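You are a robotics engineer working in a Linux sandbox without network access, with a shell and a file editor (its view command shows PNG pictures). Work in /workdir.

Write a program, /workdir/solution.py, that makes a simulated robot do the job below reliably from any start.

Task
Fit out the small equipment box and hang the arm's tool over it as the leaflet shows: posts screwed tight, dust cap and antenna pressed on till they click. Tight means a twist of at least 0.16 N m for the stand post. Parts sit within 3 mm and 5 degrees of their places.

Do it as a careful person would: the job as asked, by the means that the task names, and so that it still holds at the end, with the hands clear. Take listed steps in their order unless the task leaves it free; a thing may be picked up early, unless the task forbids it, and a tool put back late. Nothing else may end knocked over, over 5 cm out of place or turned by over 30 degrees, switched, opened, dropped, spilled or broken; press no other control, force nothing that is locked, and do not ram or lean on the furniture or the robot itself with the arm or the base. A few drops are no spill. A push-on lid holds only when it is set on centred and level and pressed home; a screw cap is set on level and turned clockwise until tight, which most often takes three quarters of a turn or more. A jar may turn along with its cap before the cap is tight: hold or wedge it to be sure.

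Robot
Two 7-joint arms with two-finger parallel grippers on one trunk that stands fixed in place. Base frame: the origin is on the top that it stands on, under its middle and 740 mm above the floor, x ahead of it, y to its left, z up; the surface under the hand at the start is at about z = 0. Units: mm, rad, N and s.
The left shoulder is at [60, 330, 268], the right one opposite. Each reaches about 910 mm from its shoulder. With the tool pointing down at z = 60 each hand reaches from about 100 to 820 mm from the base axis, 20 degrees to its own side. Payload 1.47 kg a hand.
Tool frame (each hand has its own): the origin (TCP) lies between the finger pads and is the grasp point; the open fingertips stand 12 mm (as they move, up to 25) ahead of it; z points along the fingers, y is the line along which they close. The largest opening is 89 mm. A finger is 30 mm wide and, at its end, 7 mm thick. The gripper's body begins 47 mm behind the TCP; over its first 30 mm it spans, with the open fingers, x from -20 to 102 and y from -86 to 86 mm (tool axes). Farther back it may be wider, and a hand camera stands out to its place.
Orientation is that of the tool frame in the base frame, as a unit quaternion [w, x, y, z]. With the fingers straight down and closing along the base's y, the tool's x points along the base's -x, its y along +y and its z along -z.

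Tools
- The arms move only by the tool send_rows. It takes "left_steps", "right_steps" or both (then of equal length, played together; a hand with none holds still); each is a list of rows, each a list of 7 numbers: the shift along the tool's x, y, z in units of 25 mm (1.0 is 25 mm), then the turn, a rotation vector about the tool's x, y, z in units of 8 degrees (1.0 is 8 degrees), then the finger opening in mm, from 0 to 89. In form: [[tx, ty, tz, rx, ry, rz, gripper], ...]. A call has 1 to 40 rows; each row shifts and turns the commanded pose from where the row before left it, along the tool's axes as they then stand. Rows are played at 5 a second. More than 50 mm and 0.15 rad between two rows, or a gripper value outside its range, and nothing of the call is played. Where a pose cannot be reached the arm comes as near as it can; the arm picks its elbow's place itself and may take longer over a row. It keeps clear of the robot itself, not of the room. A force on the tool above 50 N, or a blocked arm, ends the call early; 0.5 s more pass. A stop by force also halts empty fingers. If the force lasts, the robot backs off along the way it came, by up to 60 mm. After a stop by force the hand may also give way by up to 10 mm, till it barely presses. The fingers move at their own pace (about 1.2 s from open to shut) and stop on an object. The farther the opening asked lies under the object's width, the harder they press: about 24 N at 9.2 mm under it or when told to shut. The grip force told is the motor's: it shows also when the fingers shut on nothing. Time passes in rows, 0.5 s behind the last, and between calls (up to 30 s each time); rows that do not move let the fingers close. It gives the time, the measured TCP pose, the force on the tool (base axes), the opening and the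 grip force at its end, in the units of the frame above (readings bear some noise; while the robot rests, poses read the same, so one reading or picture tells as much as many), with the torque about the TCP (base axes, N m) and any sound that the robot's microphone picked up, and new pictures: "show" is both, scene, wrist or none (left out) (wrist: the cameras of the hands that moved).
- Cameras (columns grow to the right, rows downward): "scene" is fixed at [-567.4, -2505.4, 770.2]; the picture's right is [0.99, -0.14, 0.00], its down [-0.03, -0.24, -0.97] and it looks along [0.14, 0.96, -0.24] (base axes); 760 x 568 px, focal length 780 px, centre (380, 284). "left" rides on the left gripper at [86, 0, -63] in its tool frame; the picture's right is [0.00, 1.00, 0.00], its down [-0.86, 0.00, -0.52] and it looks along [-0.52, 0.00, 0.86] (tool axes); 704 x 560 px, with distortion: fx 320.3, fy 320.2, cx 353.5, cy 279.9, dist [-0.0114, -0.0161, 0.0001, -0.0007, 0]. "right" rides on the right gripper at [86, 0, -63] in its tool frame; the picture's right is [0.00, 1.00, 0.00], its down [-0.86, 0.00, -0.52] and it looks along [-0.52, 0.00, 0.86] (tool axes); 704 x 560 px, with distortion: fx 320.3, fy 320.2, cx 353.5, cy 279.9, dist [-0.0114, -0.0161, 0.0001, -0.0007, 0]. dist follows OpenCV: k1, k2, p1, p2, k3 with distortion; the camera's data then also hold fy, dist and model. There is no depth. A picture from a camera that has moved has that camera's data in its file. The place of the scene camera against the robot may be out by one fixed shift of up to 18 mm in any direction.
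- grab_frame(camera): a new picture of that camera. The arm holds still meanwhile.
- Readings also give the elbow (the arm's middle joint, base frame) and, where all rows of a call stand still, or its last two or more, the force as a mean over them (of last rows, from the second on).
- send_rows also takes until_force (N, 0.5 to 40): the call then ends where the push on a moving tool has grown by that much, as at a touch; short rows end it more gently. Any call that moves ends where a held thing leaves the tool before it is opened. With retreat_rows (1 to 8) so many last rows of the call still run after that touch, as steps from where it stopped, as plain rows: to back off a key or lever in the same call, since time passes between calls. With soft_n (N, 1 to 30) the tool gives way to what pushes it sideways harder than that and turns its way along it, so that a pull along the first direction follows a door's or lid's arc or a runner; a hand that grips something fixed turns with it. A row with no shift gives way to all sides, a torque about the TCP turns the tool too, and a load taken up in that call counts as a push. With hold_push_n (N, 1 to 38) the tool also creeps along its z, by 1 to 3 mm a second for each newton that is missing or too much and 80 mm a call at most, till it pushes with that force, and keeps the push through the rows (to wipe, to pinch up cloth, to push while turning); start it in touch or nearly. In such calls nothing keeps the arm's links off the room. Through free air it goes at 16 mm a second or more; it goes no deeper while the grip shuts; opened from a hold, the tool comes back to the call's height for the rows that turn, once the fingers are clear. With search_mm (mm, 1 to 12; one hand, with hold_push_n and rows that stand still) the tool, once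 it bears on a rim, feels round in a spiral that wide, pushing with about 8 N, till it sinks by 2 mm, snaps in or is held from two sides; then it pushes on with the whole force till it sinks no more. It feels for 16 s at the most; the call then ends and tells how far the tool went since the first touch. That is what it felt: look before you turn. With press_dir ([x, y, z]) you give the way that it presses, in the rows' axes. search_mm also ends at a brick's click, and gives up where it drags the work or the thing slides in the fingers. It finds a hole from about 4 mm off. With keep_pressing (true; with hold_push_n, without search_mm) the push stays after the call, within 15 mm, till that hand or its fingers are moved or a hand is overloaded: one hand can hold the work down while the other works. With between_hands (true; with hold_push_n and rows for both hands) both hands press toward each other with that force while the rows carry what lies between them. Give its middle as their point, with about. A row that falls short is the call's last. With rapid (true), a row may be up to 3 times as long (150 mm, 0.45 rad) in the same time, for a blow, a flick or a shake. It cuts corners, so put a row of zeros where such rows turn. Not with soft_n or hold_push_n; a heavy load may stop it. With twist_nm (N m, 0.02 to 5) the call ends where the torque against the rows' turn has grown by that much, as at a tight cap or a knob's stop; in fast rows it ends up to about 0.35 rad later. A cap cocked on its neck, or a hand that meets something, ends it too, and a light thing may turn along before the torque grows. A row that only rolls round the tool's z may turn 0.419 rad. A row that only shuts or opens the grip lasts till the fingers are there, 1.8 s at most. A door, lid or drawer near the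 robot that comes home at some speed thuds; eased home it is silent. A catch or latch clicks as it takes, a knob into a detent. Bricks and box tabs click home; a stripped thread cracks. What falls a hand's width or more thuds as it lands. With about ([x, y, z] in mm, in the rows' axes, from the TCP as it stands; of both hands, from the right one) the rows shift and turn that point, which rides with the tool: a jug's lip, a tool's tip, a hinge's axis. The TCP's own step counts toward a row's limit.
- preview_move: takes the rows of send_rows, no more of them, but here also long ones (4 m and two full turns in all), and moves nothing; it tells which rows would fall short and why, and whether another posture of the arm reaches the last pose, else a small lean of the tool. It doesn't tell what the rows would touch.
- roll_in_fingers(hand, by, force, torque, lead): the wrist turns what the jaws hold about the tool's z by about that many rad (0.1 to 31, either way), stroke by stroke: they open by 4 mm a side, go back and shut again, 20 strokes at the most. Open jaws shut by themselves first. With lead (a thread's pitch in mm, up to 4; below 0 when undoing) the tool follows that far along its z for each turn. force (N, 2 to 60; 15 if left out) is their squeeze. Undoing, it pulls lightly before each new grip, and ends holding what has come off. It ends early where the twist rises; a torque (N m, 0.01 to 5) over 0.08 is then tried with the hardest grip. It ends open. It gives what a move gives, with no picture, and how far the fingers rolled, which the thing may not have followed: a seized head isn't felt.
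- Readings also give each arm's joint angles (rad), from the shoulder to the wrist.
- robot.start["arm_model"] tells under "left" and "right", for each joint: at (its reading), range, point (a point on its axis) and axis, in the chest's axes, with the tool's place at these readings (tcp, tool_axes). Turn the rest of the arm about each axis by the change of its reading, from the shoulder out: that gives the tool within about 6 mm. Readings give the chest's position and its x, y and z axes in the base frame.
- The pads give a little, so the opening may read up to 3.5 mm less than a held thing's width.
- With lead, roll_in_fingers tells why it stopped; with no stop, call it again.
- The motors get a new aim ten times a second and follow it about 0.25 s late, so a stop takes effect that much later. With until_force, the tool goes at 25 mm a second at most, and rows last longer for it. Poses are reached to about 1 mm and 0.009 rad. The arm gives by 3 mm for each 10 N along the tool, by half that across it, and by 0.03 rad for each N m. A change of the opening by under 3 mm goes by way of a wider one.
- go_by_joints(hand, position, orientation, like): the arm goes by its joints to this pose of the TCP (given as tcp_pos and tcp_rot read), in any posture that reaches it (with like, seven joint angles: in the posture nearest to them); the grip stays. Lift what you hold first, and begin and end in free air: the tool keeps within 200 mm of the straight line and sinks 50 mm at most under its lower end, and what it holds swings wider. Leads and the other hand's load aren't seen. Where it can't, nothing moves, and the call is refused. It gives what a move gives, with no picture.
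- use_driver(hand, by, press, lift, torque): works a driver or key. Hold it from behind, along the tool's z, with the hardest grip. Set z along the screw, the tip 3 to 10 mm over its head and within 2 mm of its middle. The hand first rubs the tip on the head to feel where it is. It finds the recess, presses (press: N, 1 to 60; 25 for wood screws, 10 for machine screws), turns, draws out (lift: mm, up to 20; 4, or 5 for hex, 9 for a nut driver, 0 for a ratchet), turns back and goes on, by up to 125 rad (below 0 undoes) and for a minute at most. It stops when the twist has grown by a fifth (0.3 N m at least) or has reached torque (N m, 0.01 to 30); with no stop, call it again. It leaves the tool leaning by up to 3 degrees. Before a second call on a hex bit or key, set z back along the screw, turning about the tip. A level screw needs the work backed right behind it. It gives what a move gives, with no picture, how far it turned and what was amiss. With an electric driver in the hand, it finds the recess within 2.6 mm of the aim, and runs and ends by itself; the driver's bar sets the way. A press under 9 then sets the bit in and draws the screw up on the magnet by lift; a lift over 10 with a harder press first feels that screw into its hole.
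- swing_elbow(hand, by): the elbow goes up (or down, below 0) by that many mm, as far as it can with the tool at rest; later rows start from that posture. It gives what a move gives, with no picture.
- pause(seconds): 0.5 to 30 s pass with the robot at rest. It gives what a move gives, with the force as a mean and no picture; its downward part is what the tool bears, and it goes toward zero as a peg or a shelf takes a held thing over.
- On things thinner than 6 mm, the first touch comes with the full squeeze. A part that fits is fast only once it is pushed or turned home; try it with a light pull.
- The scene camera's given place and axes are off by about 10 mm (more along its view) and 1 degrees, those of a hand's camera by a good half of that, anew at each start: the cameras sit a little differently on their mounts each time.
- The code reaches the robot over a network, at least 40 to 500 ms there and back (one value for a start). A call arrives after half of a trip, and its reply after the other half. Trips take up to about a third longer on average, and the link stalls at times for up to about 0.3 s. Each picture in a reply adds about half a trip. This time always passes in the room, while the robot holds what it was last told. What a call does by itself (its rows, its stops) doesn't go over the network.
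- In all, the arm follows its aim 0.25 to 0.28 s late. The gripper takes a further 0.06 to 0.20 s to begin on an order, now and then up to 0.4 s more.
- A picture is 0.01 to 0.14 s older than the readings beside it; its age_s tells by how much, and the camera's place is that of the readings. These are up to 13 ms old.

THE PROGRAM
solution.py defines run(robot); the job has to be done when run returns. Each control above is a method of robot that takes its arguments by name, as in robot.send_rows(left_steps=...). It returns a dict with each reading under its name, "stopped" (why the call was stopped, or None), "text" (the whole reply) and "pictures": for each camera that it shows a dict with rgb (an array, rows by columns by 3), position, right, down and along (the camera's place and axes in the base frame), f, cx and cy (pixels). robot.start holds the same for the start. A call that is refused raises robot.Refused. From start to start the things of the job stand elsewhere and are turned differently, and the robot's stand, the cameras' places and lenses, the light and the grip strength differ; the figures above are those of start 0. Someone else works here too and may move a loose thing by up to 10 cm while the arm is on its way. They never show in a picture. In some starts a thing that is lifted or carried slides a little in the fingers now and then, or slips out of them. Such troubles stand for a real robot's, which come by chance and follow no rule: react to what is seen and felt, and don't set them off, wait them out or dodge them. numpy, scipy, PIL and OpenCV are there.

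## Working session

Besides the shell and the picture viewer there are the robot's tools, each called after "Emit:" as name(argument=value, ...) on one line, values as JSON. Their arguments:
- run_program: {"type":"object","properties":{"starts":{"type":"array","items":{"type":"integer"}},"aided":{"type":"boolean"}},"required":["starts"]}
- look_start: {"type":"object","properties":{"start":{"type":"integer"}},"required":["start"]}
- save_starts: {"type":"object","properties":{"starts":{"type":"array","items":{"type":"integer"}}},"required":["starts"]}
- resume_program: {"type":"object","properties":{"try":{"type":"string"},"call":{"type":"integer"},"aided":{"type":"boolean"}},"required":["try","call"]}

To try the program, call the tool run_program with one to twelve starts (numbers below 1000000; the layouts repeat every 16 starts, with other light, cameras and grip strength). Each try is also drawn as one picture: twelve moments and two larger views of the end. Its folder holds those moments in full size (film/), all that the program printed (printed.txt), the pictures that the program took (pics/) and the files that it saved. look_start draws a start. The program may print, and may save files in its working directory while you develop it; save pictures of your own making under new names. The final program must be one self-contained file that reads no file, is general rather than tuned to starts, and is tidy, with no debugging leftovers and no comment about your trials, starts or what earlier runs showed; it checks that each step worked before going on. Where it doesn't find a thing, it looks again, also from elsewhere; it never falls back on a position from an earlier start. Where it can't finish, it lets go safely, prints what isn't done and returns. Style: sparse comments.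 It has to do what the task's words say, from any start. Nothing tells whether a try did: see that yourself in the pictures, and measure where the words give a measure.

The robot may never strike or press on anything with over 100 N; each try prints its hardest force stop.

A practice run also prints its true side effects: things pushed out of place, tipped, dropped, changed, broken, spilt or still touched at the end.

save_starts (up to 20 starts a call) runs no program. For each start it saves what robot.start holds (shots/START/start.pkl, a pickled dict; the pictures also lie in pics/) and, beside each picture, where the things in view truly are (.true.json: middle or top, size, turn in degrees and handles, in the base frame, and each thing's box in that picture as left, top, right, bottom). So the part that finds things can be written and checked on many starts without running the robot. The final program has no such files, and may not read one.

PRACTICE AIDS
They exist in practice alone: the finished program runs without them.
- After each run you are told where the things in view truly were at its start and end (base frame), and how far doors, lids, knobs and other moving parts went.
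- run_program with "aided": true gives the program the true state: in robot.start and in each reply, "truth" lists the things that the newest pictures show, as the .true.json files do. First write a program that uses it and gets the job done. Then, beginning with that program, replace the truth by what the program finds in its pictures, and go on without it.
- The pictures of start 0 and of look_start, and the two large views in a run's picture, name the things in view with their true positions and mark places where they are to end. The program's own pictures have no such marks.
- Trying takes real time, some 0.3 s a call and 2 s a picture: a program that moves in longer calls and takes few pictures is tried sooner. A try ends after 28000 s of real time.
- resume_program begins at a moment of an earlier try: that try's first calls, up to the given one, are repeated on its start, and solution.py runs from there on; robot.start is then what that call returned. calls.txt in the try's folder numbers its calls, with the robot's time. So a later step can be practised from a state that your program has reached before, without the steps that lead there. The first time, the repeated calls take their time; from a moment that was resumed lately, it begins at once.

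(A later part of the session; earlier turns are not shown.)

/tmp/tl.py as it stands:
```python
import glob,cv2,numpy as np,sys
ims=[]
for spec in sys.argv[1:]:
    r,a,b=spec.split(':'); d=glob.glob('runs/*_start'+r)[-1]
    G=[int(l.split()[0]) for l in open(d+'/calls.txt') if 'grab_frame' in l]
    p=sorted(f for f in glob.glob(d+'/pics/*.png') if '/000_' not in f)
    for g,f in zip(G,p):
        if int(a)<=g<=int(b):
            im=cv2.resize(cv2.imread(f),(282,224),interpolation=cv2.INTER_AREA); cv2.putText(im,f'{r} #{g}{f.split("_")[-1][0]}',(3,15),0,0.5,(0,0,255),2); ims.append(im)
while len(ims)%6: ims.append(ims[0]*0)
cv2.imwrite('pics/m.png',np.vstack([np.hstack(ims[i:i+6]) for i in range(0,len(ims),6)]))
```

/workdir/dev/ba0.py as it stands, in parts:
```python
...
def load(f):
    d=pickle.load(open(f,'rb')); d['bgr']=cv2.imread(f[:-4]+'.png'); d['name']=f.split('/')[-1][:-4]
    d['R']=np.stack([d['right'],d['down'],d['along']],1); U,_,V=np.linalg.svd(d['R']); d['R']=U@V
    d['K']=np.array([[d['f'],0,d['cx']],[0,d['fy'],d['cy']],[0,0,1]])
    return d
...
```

Emit:
run_program(starts=[2000,2001,2002,2004,2006,2009,2010,2011,2012,2013,2014,2015])

```text
start 2000: the program ran to its end; ended at 911 s after 417 calls; force stops 0; side effects: none; picture: runs/037_start2000/film.png
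truly, at the start (base frame, mm): small round nest middle [206.0, 51.0, 27.0], turned -157.0 degrees; small oblong nest middle [196.0, -168.0, 27.0], turned -98.0 degrees; red lock pin middle [260.0, -417.0, 8.0], turned 78.0 degrees; red lock pin middle [193.0, -300.0, 8.0], turned 92.0 degrees; tool bridge middle [364.0, 141.0, 6.0], turned -9.0 degrees; gripper tool middle [121.0, 198.0, 65.0], turned 66.0 degrees; yellow dust cap middle [552.0, 174.0, 10.0], turned 166.0 degrees; stub antenna middle [403.0, -354.0, 77.0], turned -98.0 degrees; stand post middle [458.0, -322.0, 88.0], turned -98.0 degrees; stand post middle [447.0, -401.0, 88.0], turned -98.0 degrees; transit cradle middle [340.0, 270.0, 53.0], turned -90.0 degrees; peg block middle [403.0, -354.0, 19.0], turned -98.0 degrees; tool stand leaflet middle [621.0, -88.0, 133.0], turned -87.0 degrees; small equipment box middle [360.0, -90.0, 50.0], turned -90.0 degrees
truly, at the end (base frame, mm): small round nest middle [310.0, 9.0, 97.0], turned -142.0 degrees; small oblong nest middle [310.0, -177.0, 97.0], turned -90.0 degrees; red lock pin middle [395.0, -44.0, 195.0], turned 56.0 degrees; red lock pin middle [396.0, -134.0, 195.0], turned -41.0 degrees; tool bridge middle [396.0, -89.0, 181.0], turned -90.0 degrees; gripper tool middle [396.0, -89.0, 158.0], turned -90.0 degrees; yellow dust cap middle [302.0, -82.0, 98.0], turned 32.0 degrees; stub antenna middle [430.0, -223.0, 127.0], turned -105.0 degrees; stand post middle [396.0, -175.0, 132.0], turned -64.0 degrees; stand post middle [396.0, -5.0, 132.0], turned -39.0 degrees; peg block middle [403.0, -354.0, 19.0], turned -98.0 degrees; transit cradle middle [340.0, 270.0, 53.0], turned -90.0 degrees
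Trying again: the pin lies differently.
The box is fitted out and the tool hangs over it.

start 2001: the program ran to its end; ended at 878 s after 396 calls; force stops 0; side effects: none; picture: runs/037_start2001/film.png
truly, at the start (base frame, mm): small round nest middle [148.0, -176.0, 27.0], turned 56.0 degrees; small oblong nest middle [363.0, -519.0, 27.0], turned 55.0 degrees; red lock pin middle [195.0, -249.0, 8.0], turned 88.0 degrees; red lock pin middle [494.0, -355.0, 8.0], turned 18.0 degrees; tool bridge middle [345.0, 152.0, 6.0], turned -2.0 degrees; gripper tool middle [73.0, 141.0, 65.0], turned -110.0 degrees; yellow dust cap middle [203.0, 232.0, 10.0], turned -68.0 degrees; stub antenna middle [290.0, -369.0, 77.0], turned -101.0 degrees; stand post middle [347.0, -339.0, 88.0], turned -101.0 degrees; stand post middle [332.0, -418.0, 88.0], turned -101.0 degrees; peg block middle [290.0, -369.0, 19.0], turned -101.0 degrees; small equipment box middle [360.0, -90.0, 50.0], turned -90.0 degrees; transit cradle middle [340.0, 270.0, 53.0], turned -90.0 degrees; tool stand leaflet middle [609.0, -52.0, 133.0], turned -97.0 degrees
truly, at the end (base frame, mm): small round nest middle [310.0, 8.0, 97.0], turned 101.0 degrees; small oblong nest middle [310.0, -178.0, 97.0], turned -90.0 degrees; red lock pin middle [397.0, -45.0, 195.0], turned 72.0 degrees; red lock pin middle [397.0, -136.0, 195.0], turned -169.0 degrees; tool bridge middle [397.0, -90.0, 181.0], turned -90.0 degrees; gripper tool middle [397.0, -90.0, 158.0], turned -90.0 degrees; yellow dust cap middle [302.0, -82.0, 98.0], turned -8.0 degrees; stub antenna middle [430.0, -223.0, 127.0], turned -75.0 degrees; stand post middle [396.0, -5.0, 132.0], turned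 -20.0 degrees; stand post middle [396.0, -175.0, 132.0], turned -25.0 degrees; peg block middle [290.0, -369.0, 19.0], turned -101.0 degrees; transit cradle middle [340.0, 270.0, 53.0], turned -90.0 degrees
The box is fitted out and the tool hangs over it.

start 2002: the program ran to its end; ended at 727 s after 346 calls; force stops 0; side effects: none; picture: runs/037_start2002/film.png
truly, at the start (base frame, mm): small round nest middle [506.0, 354.0, 27.0], turned -13.0 degrees; small oblong nest middle [209.0, 37.0, 27.0], turned -53.0 degrees; red lock pin middle [270.0, -239.0, 8.0], turned -159.0 degrees; red lock pin middle [385.0, -338.0, 8.0], turned -32.0 degrees; tool bridge middle [404.0, 268.0, 6.0], turned -4.0 degrees; gripper tool middle [95.0, 214.0, 65.0], turned -41.0 degrees; yellow dust cap middle [131.0, 100.0, 10.0], turned 44.0 degrees; stub antenna middle [431.0, -210.0, 77.0], turned -89.0 degrees; stand post middle [480.0, -169.0, 88.0], turned -89.0 degrees; stand post middle [481.0, -249.0, 88.0], turned -89.0 degrees; peg block middle [431.0, -210.0, 19.0], turned -89.0 degrees; transit cradle middle [340.0, 420.0, 53.0], turned -90.0 degrees; tool stand leaflet middle [638.0, 44.0, 133.0], turned -90.0 degrees; small equipment box middle [360.0, 60.0, 50.0], turned -90.0 degrees
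truly, at the end (base frame, mm): small round nest middle [311.0, 158.0, 97.0], turned -58.0 degrees; small oblong nest middle [310.0, -27.0, 97.0], turned -90.0 degrees; red lock pin middle [397.0, 105.0, 195.0], turned -22.0 degrees; red lock pin middle [397.0, 15.0, 195.0], turned 180.0 degrees; tool bridge middle [397.0, 59.0, 181.0], turned -90.0 degrees; gripper tool middle [397.0, 60.0, 158.0], turned -90.0 degrees; yellow dust cap middle [302.0, 68.0, 98.0], turned 74.0 degrees; stub antenna middle [430.0, -73.0, 127.0], turned -30.0 degrees; stand post middle [396.0, -25.0, 132.0], turned -50.0 degrees; stand post middle [396.0, 145.0, 132.0], turned -34.0 degrees; transit cradle middle [340.0, 420.0, 53.0], turned -90.0 degrees
The box is fitted out and the tool hangs over it.

start 2004: the program ran to its end; ended at 902 s after 377 calls; force stops 0; side effects: none; picture: runs/037_start2004/film.png
truly, at the start (base frame, mm): small round nest middle [210.0, 74.0, 27.0], turned 19.0 degrees; small oblong nest middle [168.0, -191.0, 27.0], turned 93.0 degrees; red lock pin middle [220.0, -121.0, 8.0], turned -107.0 degrees; tool bridge middle [399.0, 345.0, 6.0], turned 1.0 degrees; gripper tool middle [89.0, 465.0, 65.0], turned 6.0 degrees; stub antenna middle [377.0, -214.0, 77.0], turned -113.0 degrees; stand post middle [438.0, -196.0, 88.0], turned -113.0 degrees; stand post middle [408.0, -270.0, 88.0], turned -113.0 degrees; transit cradle middle [340.0, 470.0, 53.0], turned -90.0 degrees; peg block middle [377.0, -214.0, 19.0], turned -113.0 degrees; small equipment box middle [360.0, 110.0, 50.0], turned -90.0 degrees; tool stand leaflet middle [629.0, 92.0, 133.0], turned -91.0 degrees
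truly, at the end (base frame, mm): small round nest middle [310.0, 208.0, 97.0], turned 79.0 degrees; small oblong nest middle [310.0, 22.0, 97.0], turned -90.0 degrees; red lock pin middle [397.0, 64.0, 195.0], turned -169.0 degrees; red lock pin middle [397.0, 154.0, 195.0], turned -37.0 degrees; tool bridge middle [396.0, 109.0, 181.0], turned -90.0 degrees; gripper tool middle [397.0, 109.0, 158.0], turned -90.0 degrees; yellow dust cap middle [302.0, 118.0, 98.0], turned -117.0 degrees; stub antenna middle [430.0, -23.0, 127.0], turned -60.0 degrees; stand post middle [396.0, 25.0, 132.0], turned -79.0 degrees; stand post middle [396.0, 195.0, 132.0], turned -55.0 degrees; transit cradle middle [340.0, 470.0, 53.0], turned -90.0 degrees
Trying again: the cap lies differently.
The box is fitted out and the tool hangs over it.

start 2006: the program ran to its end; ended at 1122 s after 517 calls; force stops 0; side effects: none; picture: runs/037_start2006/film.png
truly, at the start (base frame, mm): small round nest middle [7.0, 226.0, 27.0], turned 57.0 degrees; small oblong nest middle [30.0, -150.0, 27.0], turned 104.0 degrees; red lock pin middle [94.0, -20.0, 8.0], turned 81.0 degrees; red lock pin middle [274.0, -321.0, 8.0], turned 49.0 degrees; tool bridge middle [312.0, 223.0, 6.0], turned -2.0 degrees; gripper tool middle [331.0, 363.0, 39.0], turned -38.0 degrees; stub antenna middle [312.0, -258.0, 77.0], turned -110.0 degrees; stand post middle [373.0, -237.0, 88.0], turned -110.0 degrees; stand post middle [346.0, -312.0, 88.0], turned -110.0 degrees; tool stand leaflet middle [530.0, 2.0, 133.0], turned -90.0 degrees; small equipment box middle [260.0, 10.0, 50.0], turned -90.0 degrees; transit cradle middle [219.0, 372.0, 53.0], turned -125.0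 degrees; peg block middle [312.0, -258.0, 19.0], turned -110.0 degrees
truly, at the end (base frame, mm): small round nest middle [210.0, 108.0, 97.0], turned 87.0 degrees; small oblong nest middle [210.0, -78.0, 97.0], turned -90.0 degrees; red lock pin middle [297.0, 56.0, 195.0], turned -1.0 degrees; red lock pin middle [296.0, -34.0, 195.0], turned 56.0 degrees; tool bridge middle [297.0, 11.0, 181.0], turned 90.0 degrees; gripper tool middle [296.0, 11.0, 158.0], turned 89.0 degrees; yellow dust cap middle [202.0, 18.0, 98.0], turned -177.0 degrees; stub antenna middle [330.0, -123.0, 127.0], turned -97.0 degrees; stand post middle [296.0, 95.0, 132.0], turned -55.0 degrees; stand post middle [296.0, -75.0, 132.0], turned -40.0 degrees; transit cradle middle [219.0, 372.0, 53.0], turned -125.0 degrees
Trying again: the bridge lies differently.
Trying again: the tool slipped out of the fingers.
Trying again: the pin slipped out of the fingers.
The box is fitted out and the tool hangs over it.

start 2009: the program ran to its end; ended at 801 s after 379 calls; force stops 0; side effects: none; picture: runs/037_start2009/film.png
truly, at the start (base frame, mm): small round nest middle [183.0, -73.0, 27.0], turned 9.0 degrees; small oblong nest middle [522.0, -452.0, 27.0], turned 30.0 degrees; red lock pin middle [209.0, -559.0, 8.0], turned 134.0 degrees; red lock pin middle [184.0, -230.0, 8.0], turned 70.0 degrees; tool bridge middle [400.0, 40.0, 6.0], turned -6.0 degrees; gripper tool middle [115.0, 98.0, 65.0], turned 110.0 degrees; stub antenna middle [361.0, -489.0, 77.0], turned -65.0 degrees; stand post middle [389.0, -432.0, 88.0], turned -65.0 degrees; stand post middle [423.0, -504.0, 88.0], turned -65.0 degrees; tool stand leaflet middle [631.0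, -181.0, 133.0], turned -89.0 degrees; peg block middle [361.0, -489.0, 19.0], turned -65.0 degrees; small equipment box middle [360.0, -190.0, 50.0], turned -90.0 degrees; transit cradle middle [340.0, 170.0, 53.0], turned -90.0 degrees
truly, at the end (base frame, mm): small round nest middle [310.0, -92.0, 97.0], turned 8.0 degrees; small oblong nest middle [310.0, -278.0, 97.0], turned -90.0 degrees; red lock pin middle [396.0, -235.0, 195.0], turned 172.0 degrees; red lock pin middle [397.0, -146.0, 195.0], turned 38.0 degrees; tool bridge middle [396.0, -191.0, 181.0], turned -90.0 degrees; gripper tool middle [396.0, -190.0, 158.0], turned -90.0 degrees; yellow dust cap middle [302.0, -182.0, 98.0], turned 104.0 degrees; stub antenna middle [430.0, -323.0, 127.0], turned -45.0 degrees; stand post middle [396.0, -105.0, 132.0], turned -4.0 degrees; stand post middle [396.0, -275.0, 132.0], turned -21.0 degrees; peg block middle [361.0, -489.0, 19.0], turned -65.0 degrees
The box is fitted out and the tool hangs over it.

start 2010: the program ran to its end; ended at 832 s after 326 calls; force stops 0; side effects: ts pin1 on the floor; picture: runs/037_start2010/film.png
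truly, at the start (base frame, mm): small round nest middle [151.0, 29.0, 27.0], turned 139.0 degrees; small oblong nest middle [188.0, -257.0, 27.0], turned 32.0 degrees; red lock pin middle [444.0, -365.0, 8.0], turned -171.0 degrees; red lock pin middle [496.0, -42.0, 8.0], turned -39.0 degrees; tool bridge middle [376.0, 210.0, 6.0], turned 1.0 degrees; gripper tool middle [208.0, 259.0, 65.0], turned 74.0 degrees; yellow dust cap middle [499.0, 408.0, 10.0], turned 110.0 degrees; stub antenna middle [376.0, -241.0, 77.0], turned -83.0 degrees; stand post middle [421.0, -196.0, 88.0], turned -83.0 degrees; stand post middle [431.0, -275.0, 88.0], turned -83.0 degrees; small equipment box middle [360.0, 10.0, 50.0], turned -90.0 degrees; transit cradle middle [340.0, 370.0, 53.0], turned -90.0 degrees; peg block middle [376.0, -241.0, 19.0], turned -83.0 degrees; tool stand leaflet middle [634.0, 10.0, 133.0], turned -90.0 degrees
truly, at the end (base frame, mm): small round nest middle [311.0, 108.0, 97.0], turned 124.0 degrees; small oblong nest middle [310.0, -79.0, 97.0], turned -90.0 degrees; red lock pin middle [430.0, -344.0, 8.0], turned -79.0 degrees; tool bridge middle [396.0, 9.0, 181.0], turned -90.0 degrees; gripper tool middle [397.0, 9.0, 158.0], turned -90.0 degrees; yellow dust cap middle [302.0, 18.0, 98.0], turned 52.0 degrees; stub antenna middle [430.0, -123.0, 127.0], turned -120.0 degrees; stand post middle [396.0, -75.0, 132.0], turned -64.0 degrees; stand post middle [396.0, 95.0, 132.0], turned -40.0 degrees; transit cradle middle [340.0, 370.0, 53.0], turned -90.0 degrees
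Trying again: the pin slipped out of the fingers.
Stopped: the pin could not be fitted.
Not fitted: pin, pin.

start 2011: the program ran to its end; ended at 944 s after 425 calls; force stops 0; side effects: none; picture: runs/037_start2011/film.png
truly, at the start (base frame, mm): small round nest middle [126.0, 18.0, 27.0], turned -109.0 degrees; small oblong nest middle [44.0, -197.0, 27.0], turned -107.0 degrees; red lock pin middle [139.0, -68.0, 8.0], turned 78.0 degrees; red lock pin middle [135.0, -116.0, 8.0], turned -69.0 degrees; tool bridge middle [397.0, 273.0, 6.0], turned 90.0 degrees; gripper tool middle [185.0, 329.0, 65.0], turned -90.0 degrees; yellow dust cap middle [124.0, 151.0, 10.0], turned -134.0 degrees; stub antenna middle [298.0, -287.0, 77.0], turned -87.0 degrees; stand post middle [346.0, -244.0, 88.0], turned -87.0 degrees; stand post middle [350.0, -324.0, 88.0], turned -87.0 degrees; tool stand leaflet middle [547.0, -97.0, 133.0], turned -94.0 degrees; small equipment box middle [310.0, -40.0, 50.0], turned -90.0 degrees; transit cradle middle [290.0, 320.0, 53.0], turned -90.0 degrees; peg block middle [298.0, -287.0, 19.0], turned -87.0 degrees
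truly, at the end (base frame, mm): small round nest middle [260.0, 59.0, 97.0], turned -101.0 degrees; small oblong nest middle [260.0, -128.0, 97.0], turned -90.0 degrees; red lock pin middle [347.0, -84.0, 195.0], turned -168.0 degrees; red lock pin middle [347.0, 6.0, 195.0], turned -42.0 degrees; tool bridge middle [346.0, -39.0, 181.0], turned -90.0 degrees; gripper tool middle [347.0, -39.0, 158.0], turned 90.0 degrees; yellow dust cap middle [252.0, -32.0, 98.0], turned 16.0 degrees; stub antenna middle [380.0, -173.0, 127.0], turned -75.0 degrees; stand post middle [346.0, 45.0, 132.0], turned -64.0 degrees; stand post middle [346.0, -125.0, 132.0], turned -34.0 degrees
Trying again: the round nest slipped out of the fingers.
The box is fitted out and the tool hangs over it.

start 2012: the program ran to its end; ended at 1017 s after 418 calls; force stops 0; side effects: none; picture: runs/037_start2012/film.png
truly, at the start (base frame, mm): small oblong nest middle [215.0, -45.0, 27.0], turned -79.0 degrees; red lock pin middle [224.0, -157.0, 8.0], turned 34.0 degrees; red lock pin middle [109.0, -18.0, 8.0], turned 130.0 degrees; tool bridge middle [389.0, 241.0, 6.0], turned -8.0 degrees; gripper tool middle [170.0, 89.0, 65.0], turned -102.0 degrees; yellow dust cap middle [543.0, 339.0, 10.0], turned -150.0 degrees; stub antenna middle [293.0, -279.0, 77.0], turned -116.0 degrees; stand post middle [356.0, -265.0, 88.0], turned -116.0 degrees; stand post middle [321.0, -337.0, 88.0], turned -116.0 degrees; small equipment box middle [360.0, 10.0, 50.0], turned -90.0 degrees; tool stand leaflet middle [603.0, -74.0, 133.0], turned -92.0 degrees; peg block middle [293.0, -279.0, 19.0], turned -116.0 degrees; transit cradle middle [340.0, 370.0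, 53.0], turned -90.0 degrees
truly, at the end (base frame, mm): small round nest middle [310.0, 108.0, 97.0], turned 48.0 degrees; small oblong nest middle [310.0, -78.0, 97.0], turned -90.0 degrees; red lock pin middle [396.0, 55.0, 195.0], turned -5.0 degrees; red lock pin middle [396.0, -35.0, 195.0], turned -169.0 degrees; tool bridge middle [396.0, 10.0, 181.0], turned 90.0 degrees; gripper tool middle [396.0, 10.0, 158.0], turned 90.0 degrees; yellow dust cap middle [302.0, 18.0, 98.0], turned 136.0 degrees; stub antenna middle [430.0, -123.0, 127.0], turned -90.0 degrees; stand post middle [396.0, 95.0, 132.0], turned -64.0 degrees; stand post middle [396.0, -75.0, 132.0], turned -54.0 degrees
The box is fitted out and the tool hangs over it.

start 2013: the program ran to its end; ended at 851 s after 387 calls; force stops 0; side effects: none; picture: runs/037_start2013/film.png
truly, at the start (base frame, mm): small round nest middle [554.0, 251.0, 27.0], turned -52.0 degrees; small oblong nest middle [74.0, 80.0, 27.0], turned 97.0 degrees; red lock pin middle [292.0, 211.0, 8.0], turned -90.0 degrees; red lock pin middle [372.0, -139.0, 8.0], turned 37.0 degrees; tool bridge middle [266.0, 310.0, 6.0], turned -144.0 degrees; gripper tool middle [476.0, 445.0, 65.0], turned -134.0 degrees; yellow dust cap middle [531.0, 338.0, 10.0], turned -169.0 degrees; stub antenna middle [177.0, -50.0, 77.0], turned -146.0 degrees; stand post middle [238.0, -69.0, 88.0], turned -146.0 degrees; stand post middle [172.0, -114.0, 88.0], turned -146.0 degrees; small equipment box middle [403.0, 106.0, 50.0], turned -135.0 degrees; tool stand leaflet middle [608.0, -1.0, 133.0], turned -138.0 degrees; peg block middle [177.0, -50.0, 19.0], turned -146.0 degrees; transit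 cradle middle [643.0, 375.0, 53.0], turned -135.0 degrees
truly, at the end (base frame, mm): small round nest middle [437.0, 211.0, 97.0], turned 82.0 degrees; small oblong nest middle [306.0, 80.0, 97.0], turned 45.0 degrees; red lock pin middle [460.0, 114.0, 195.0], turned -13.0 degrees; red lock pin middle [397.0, 50.0, 195.0], turned 111.0 degrees; tool bridge middle [429.0, 81.0, 181.0], turned -135.0 degrees; gripper tool middle [429.0, 82.0, 158.0], turned -135.0 degrees; yellow dust cap middle [368.0, 153.0, 98.0], turned -168.0 degrees; stub antenna middle [359.0, -37.0, 127.0], turned -135.0 degrees; stand post middle [489.0, 141.0, 132.0], turned -94.0 degrees; stand post middle [368.0, 21.0, 132.0], turned -130.0 degrees
The box is fitted out and the tool hangs over it.

start 2014: the program ran to its end; ended at 886 s after 403 calls; force stops 0; side effects: none; picture: runs/037_start2014/film.png
truly, at the start (base frame, mm): small round nest middle [99.0, 213.0, 27.0], turned -161.0 degrees; small oblong nest middle [153.0, -48.0, 27.0], turned -97.0 degrees; red lock pin middle [242.0, -150.0, 8.0], turned -174.0 degrees; tool bridge middle [359.0, 242.0, 6.0], turned 3.0 degrees; gripper tool middle [177.0, 89.0, 65.0], turned 64.0 degrees; yellow dust cap middle [237.0, 389.0, 10.0], turned 84.0 degrees; stub antenna middle [368.0, -243.0, 77.0], turned -98.0 degrees; stand post middle [424.0, -210.0, 88.0], turned -98.0 degrees; stand post middle [412.0, -289.0, 88.0], turned -98.0 degrees; small equipment box middle [360.0, 10.0, 50.0], turned -90.0 degrees; transit cradle middle [340.0, 370.0, 53.0], turned -90.0 degrees; tool stand leaflet middle [584.0, 84.0, 133.0], turned -92.0 degrees; peg block middle [368.0, -243.0, 19.0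], turned -98.0 degrees
truly, at the end (base frame, mm): small round nest middle [310.0, 108.0, 97.0], turned 169.0 degrees; small oblong nest middle [310.0, -78.0, 97.0], turned 90.0 degrees; red lock pin middle [396.0, 55.0, 195.0], turned 3.0 degrees; red lock pin middle [395.0, -34.0, 195.0], turned 160.0 degrees; tool bridge middle [395.0, 10.0, 181.0], turned 90.0 degrees; gripper tool middle [395.0, 10.0, 158.0], turned 90.0 degrees; yellow dust cap middle [302.0, 18.0, 98.0], turned -52.0 degrees; stub antenna middle [430.0, -123.0, 127.0], turned -135.0 degrees; stand post middle [396.0, -75.0, 132.0], turned -85.0 degrees; stand post middle [396.0, 95.0, 132.0], turned -49.0 degrees; transit cradle middle [340.0, 370.0, 53.0], turned -90.0 degrees
The box is fitted out and the tool hangs over it.

start 2015: the program ran to its end; ended at 1006 s after 426 calls; force stops 0; side effects: none; picture: runs/037_start2015/film.png
truly, at the start (base frame, mm): small round nest middle [439.0, 417.0, 27.0], turned 5.0 degrees; small oblong nest middle [211.0, 43.0, 27.0], turned -123.0 degrees; red lock pin middle [502.0, 101.0, 8.0], turned 1.0 degrees; red lock pin middle [227.0, -74.0, 8.0], turned -122.0 degrees; tool bridge middle [329.0, 283.0, 6.0], turned -8.0 degrees; gripper tool middle [252.0, 467.0, 65.0], turned -87.0 degrees; yellow dust cap middle [130.0, 90.0, 10.0], turned 137.0 degrees; stub antenna middle [249.0, -214.0, 77.0], turned -66.0 degrees; stand post middle [278.0, -157.0, 88.0], turned -66.0 degrees; stand post middle [311.0, -230.0, 88.0], turned -66.0 degrees; transit cradle middle [340.0, 420.0, 53.0], turned -90.0 degrees; tool stand leaflet middle [634.0, 60.0, 133.0], turned -90.0 degrees; small equipment box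 middle [360.0, 60.0, 50.0], turned -90.0 degrees; peg block middle [249.0, -214.0, 19.0], turned -66.0 degrees
truly, at the end (base frame, mm): small round nest middle [310.0, 157.0, 97.0], turned -57.0 degrees; small oblong nest middle [310.0, -28.0, 97.0], turned -90.0 degrees; red lock pin middle [397.0, 15.0, 195.0], turned -156.0 degrees; red lock pin middle [396.0, 104.0, 195.0], turned 92.0 degrees; tool bridge middle [396.0, 59.0, 181.0], turned -90.0 degrees; gripper tool middle [396.0, 59.0, 158.0], turned -90.0 degrees; yellow dust cap middle [302.0, 68.0, 98.0], turned 168.0 degrees; stub antenna middle [430.0, -73.0, 127.0], turned -89.0 degrees; stand post middle [396.0, -25.0, 132.0], turned -40.0 degrees; stand post middle [396.0, 145.0, 132.0], turned -27.0 degrees; transit cradle middle [340.0, 420.0, 53.0], turned -90.0 degrees
Trying again: the pin lies differently.
Trying again: the pin lies differently.
Trying again: the pin lies differently.
The box is fitted out and the tool hangs over it.
```

```bash
cd /workdir && sed -n '280,326p' runs/037_start2010/calls.txt | awk '{printf "%s:%s%s ",$1,substr($4,1,2),int($2)}'; python3 /tmp/tl.py 2010:285:326; python3 - <<'E'
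import glob,json
d='runs/037_start2010'
G=[int(l.split()[0]) for l in open(d+'/calls.txt') if 'grab_frame' in l]
p=sorted(f for f in glob.glob(d+'/pics/*.png') if '/000_' not in f)
print()
for g,f in list(zip(G,p))[-9:]: print(g,json.load(open(f[:-3]+'json'))['position'])
E
grep -h -A22 "carry pin (49[0-9.]* -4[0-9]" runs/0[23]*_start{26,42,58,74,90,106}/log.txt 2>/dev/null | grep "carry\|go_b" | cut -c1-120 | tail -12
```

```text
280:go716 281:go718 282:gr718 283:se721 284:gr721 285:se723 286:se724 287:se726 288:se729 289:go731 290:go732 291:go734 292:gr734 293:se738 294:gr738 295:se741 296:se742 297:se744 298:se746 299:se748 300:gr748 301:se755 302:go757 303:gr758 304:se761 305:gr761 306:se764 307:se765 308:se767 309:se770 310:go772 311:go774 312:go776 313:go778 314:gr778 315:se781 316:gr782 317:se785 318:se786 319:se788 320:se789 321:se791 322:se795 323:se796 324:se798 325:gr799 326:go832 
284 [441.6, 296.4, 116.1]
292 [483.9, -56.1, 321.4]
294 [482.4, -57.9, 290.8]
300 [481.3, -57.2, 340.4]
303 [330.1, 287.6, 249.2]
305 [318.2, 283.7, 202.4]
314 [307.3, -43.3, 405.4]
316 [308.3, -43.5, 374.3]
325 [289.4, -53.7, 342.4]
+ carry pin (488.9 -100.7 8) y-32 l90 right tilt 90 w41 cost 11.0+2.4+0.4 VIA (380.5 -480 8) y90 l90  #62 cpu 56
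. #64 go_b r t152 (496.4 -105.3 147.6) F(-0.1 0.9 -0.3) w50.8 
. #65 go_b r t153 (499.8 -107.3 146.7) F(0.1 0 0.7) w50.8 
. #66 go_b r t154 (500.6 -106.6 106.3) F(0.4 0.9 -0.6) w50.8 
+ carry pin (496.4 -41.7 8) y-42 l90 right tilt 90 w6 cost 12.0+4.4+0.7 VIA (380 -480.5 8) y0 l90  #53 cpu 45
. #55 go_b r t119 (508.6 -28.2 107.9) F(0.2 0.7 0.4) w15.8 
. #63 go_b r t133 (506.7 -27.2 172) F(-0.3 -0.9 -0.7) w6.0 
. #64 go_b r t135 (500.5 -281.8 175.3) F(0.8 0.5 -0.1) w6.0 
. #65 go_b r t137 (379.6 -462.7 168.4) F(-0.1 -0.8 0.3) w6.0 
. #66 go_b r t138 (380.2 -463 89.2) F(-0.1 0.3 0.3) w6.0 
+ carry post (430.7 -274.5 26) y-83 l0 right tilt 0 w26 cost 0.0+0.2+0.2   #72 cpu 48
. #74 go_b r t152 (380.6 -461.3 230.1) F(0.2 0.1 -0.3) w36.1 
```

View /workdir/pics/m.png

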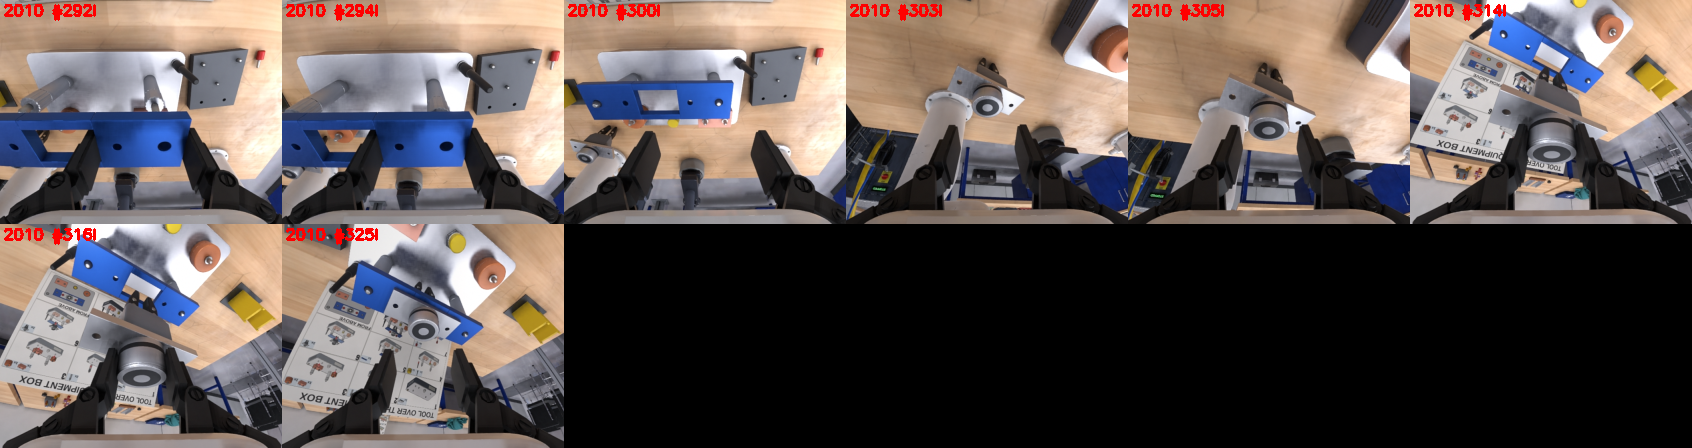

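```bash
cd /workdir && python3 /tmp/tl.py 2010:52:100; cmp solution.py runs/037_start2015/solution.py && echo same; cat runs/037_*/printed.txt | sort | uniq -c
```

```text
same
      1 Not fitted: pin, pin.
      1 Stopped: the pin could not be fitted.
     11 The box is fitted out and the tool hangs over it.
      1 Trying again: the bridge lies differently.
      1 Trying again: the cap lies differently.
      4 Trying again: the pin lies differently.
      2 Trying again: the pin slipped out of the fingers.
      1 Trying again: the round nest slipped out of the fingers.
      1 Trying again: the tool slipped out of the fingers.
```

View /workdir/pics/m.png

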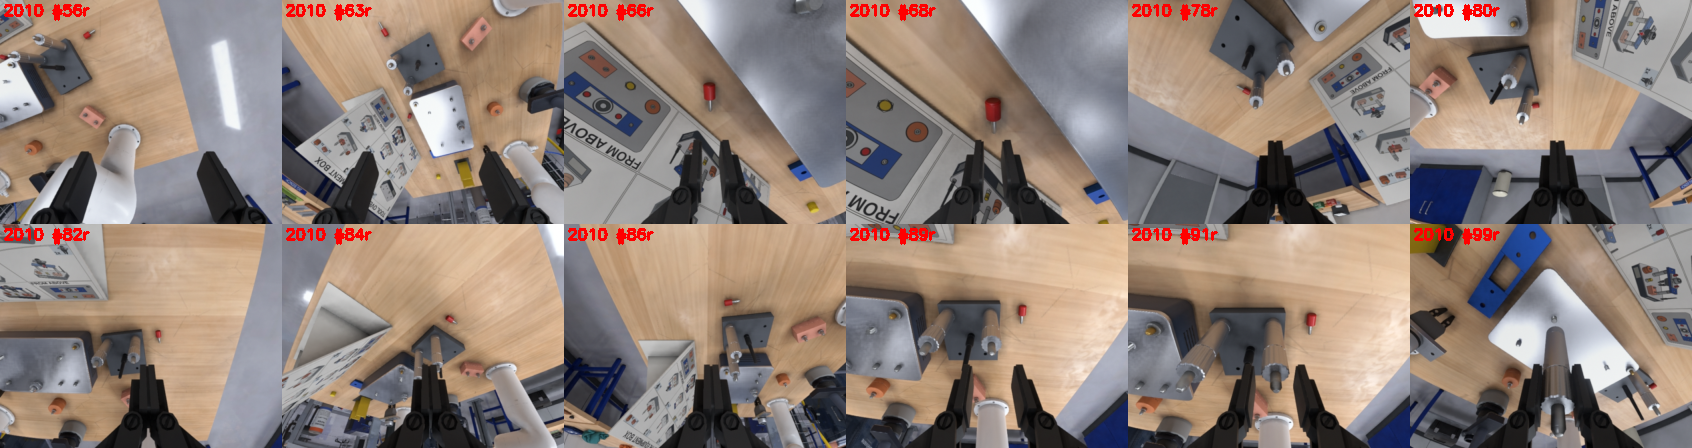

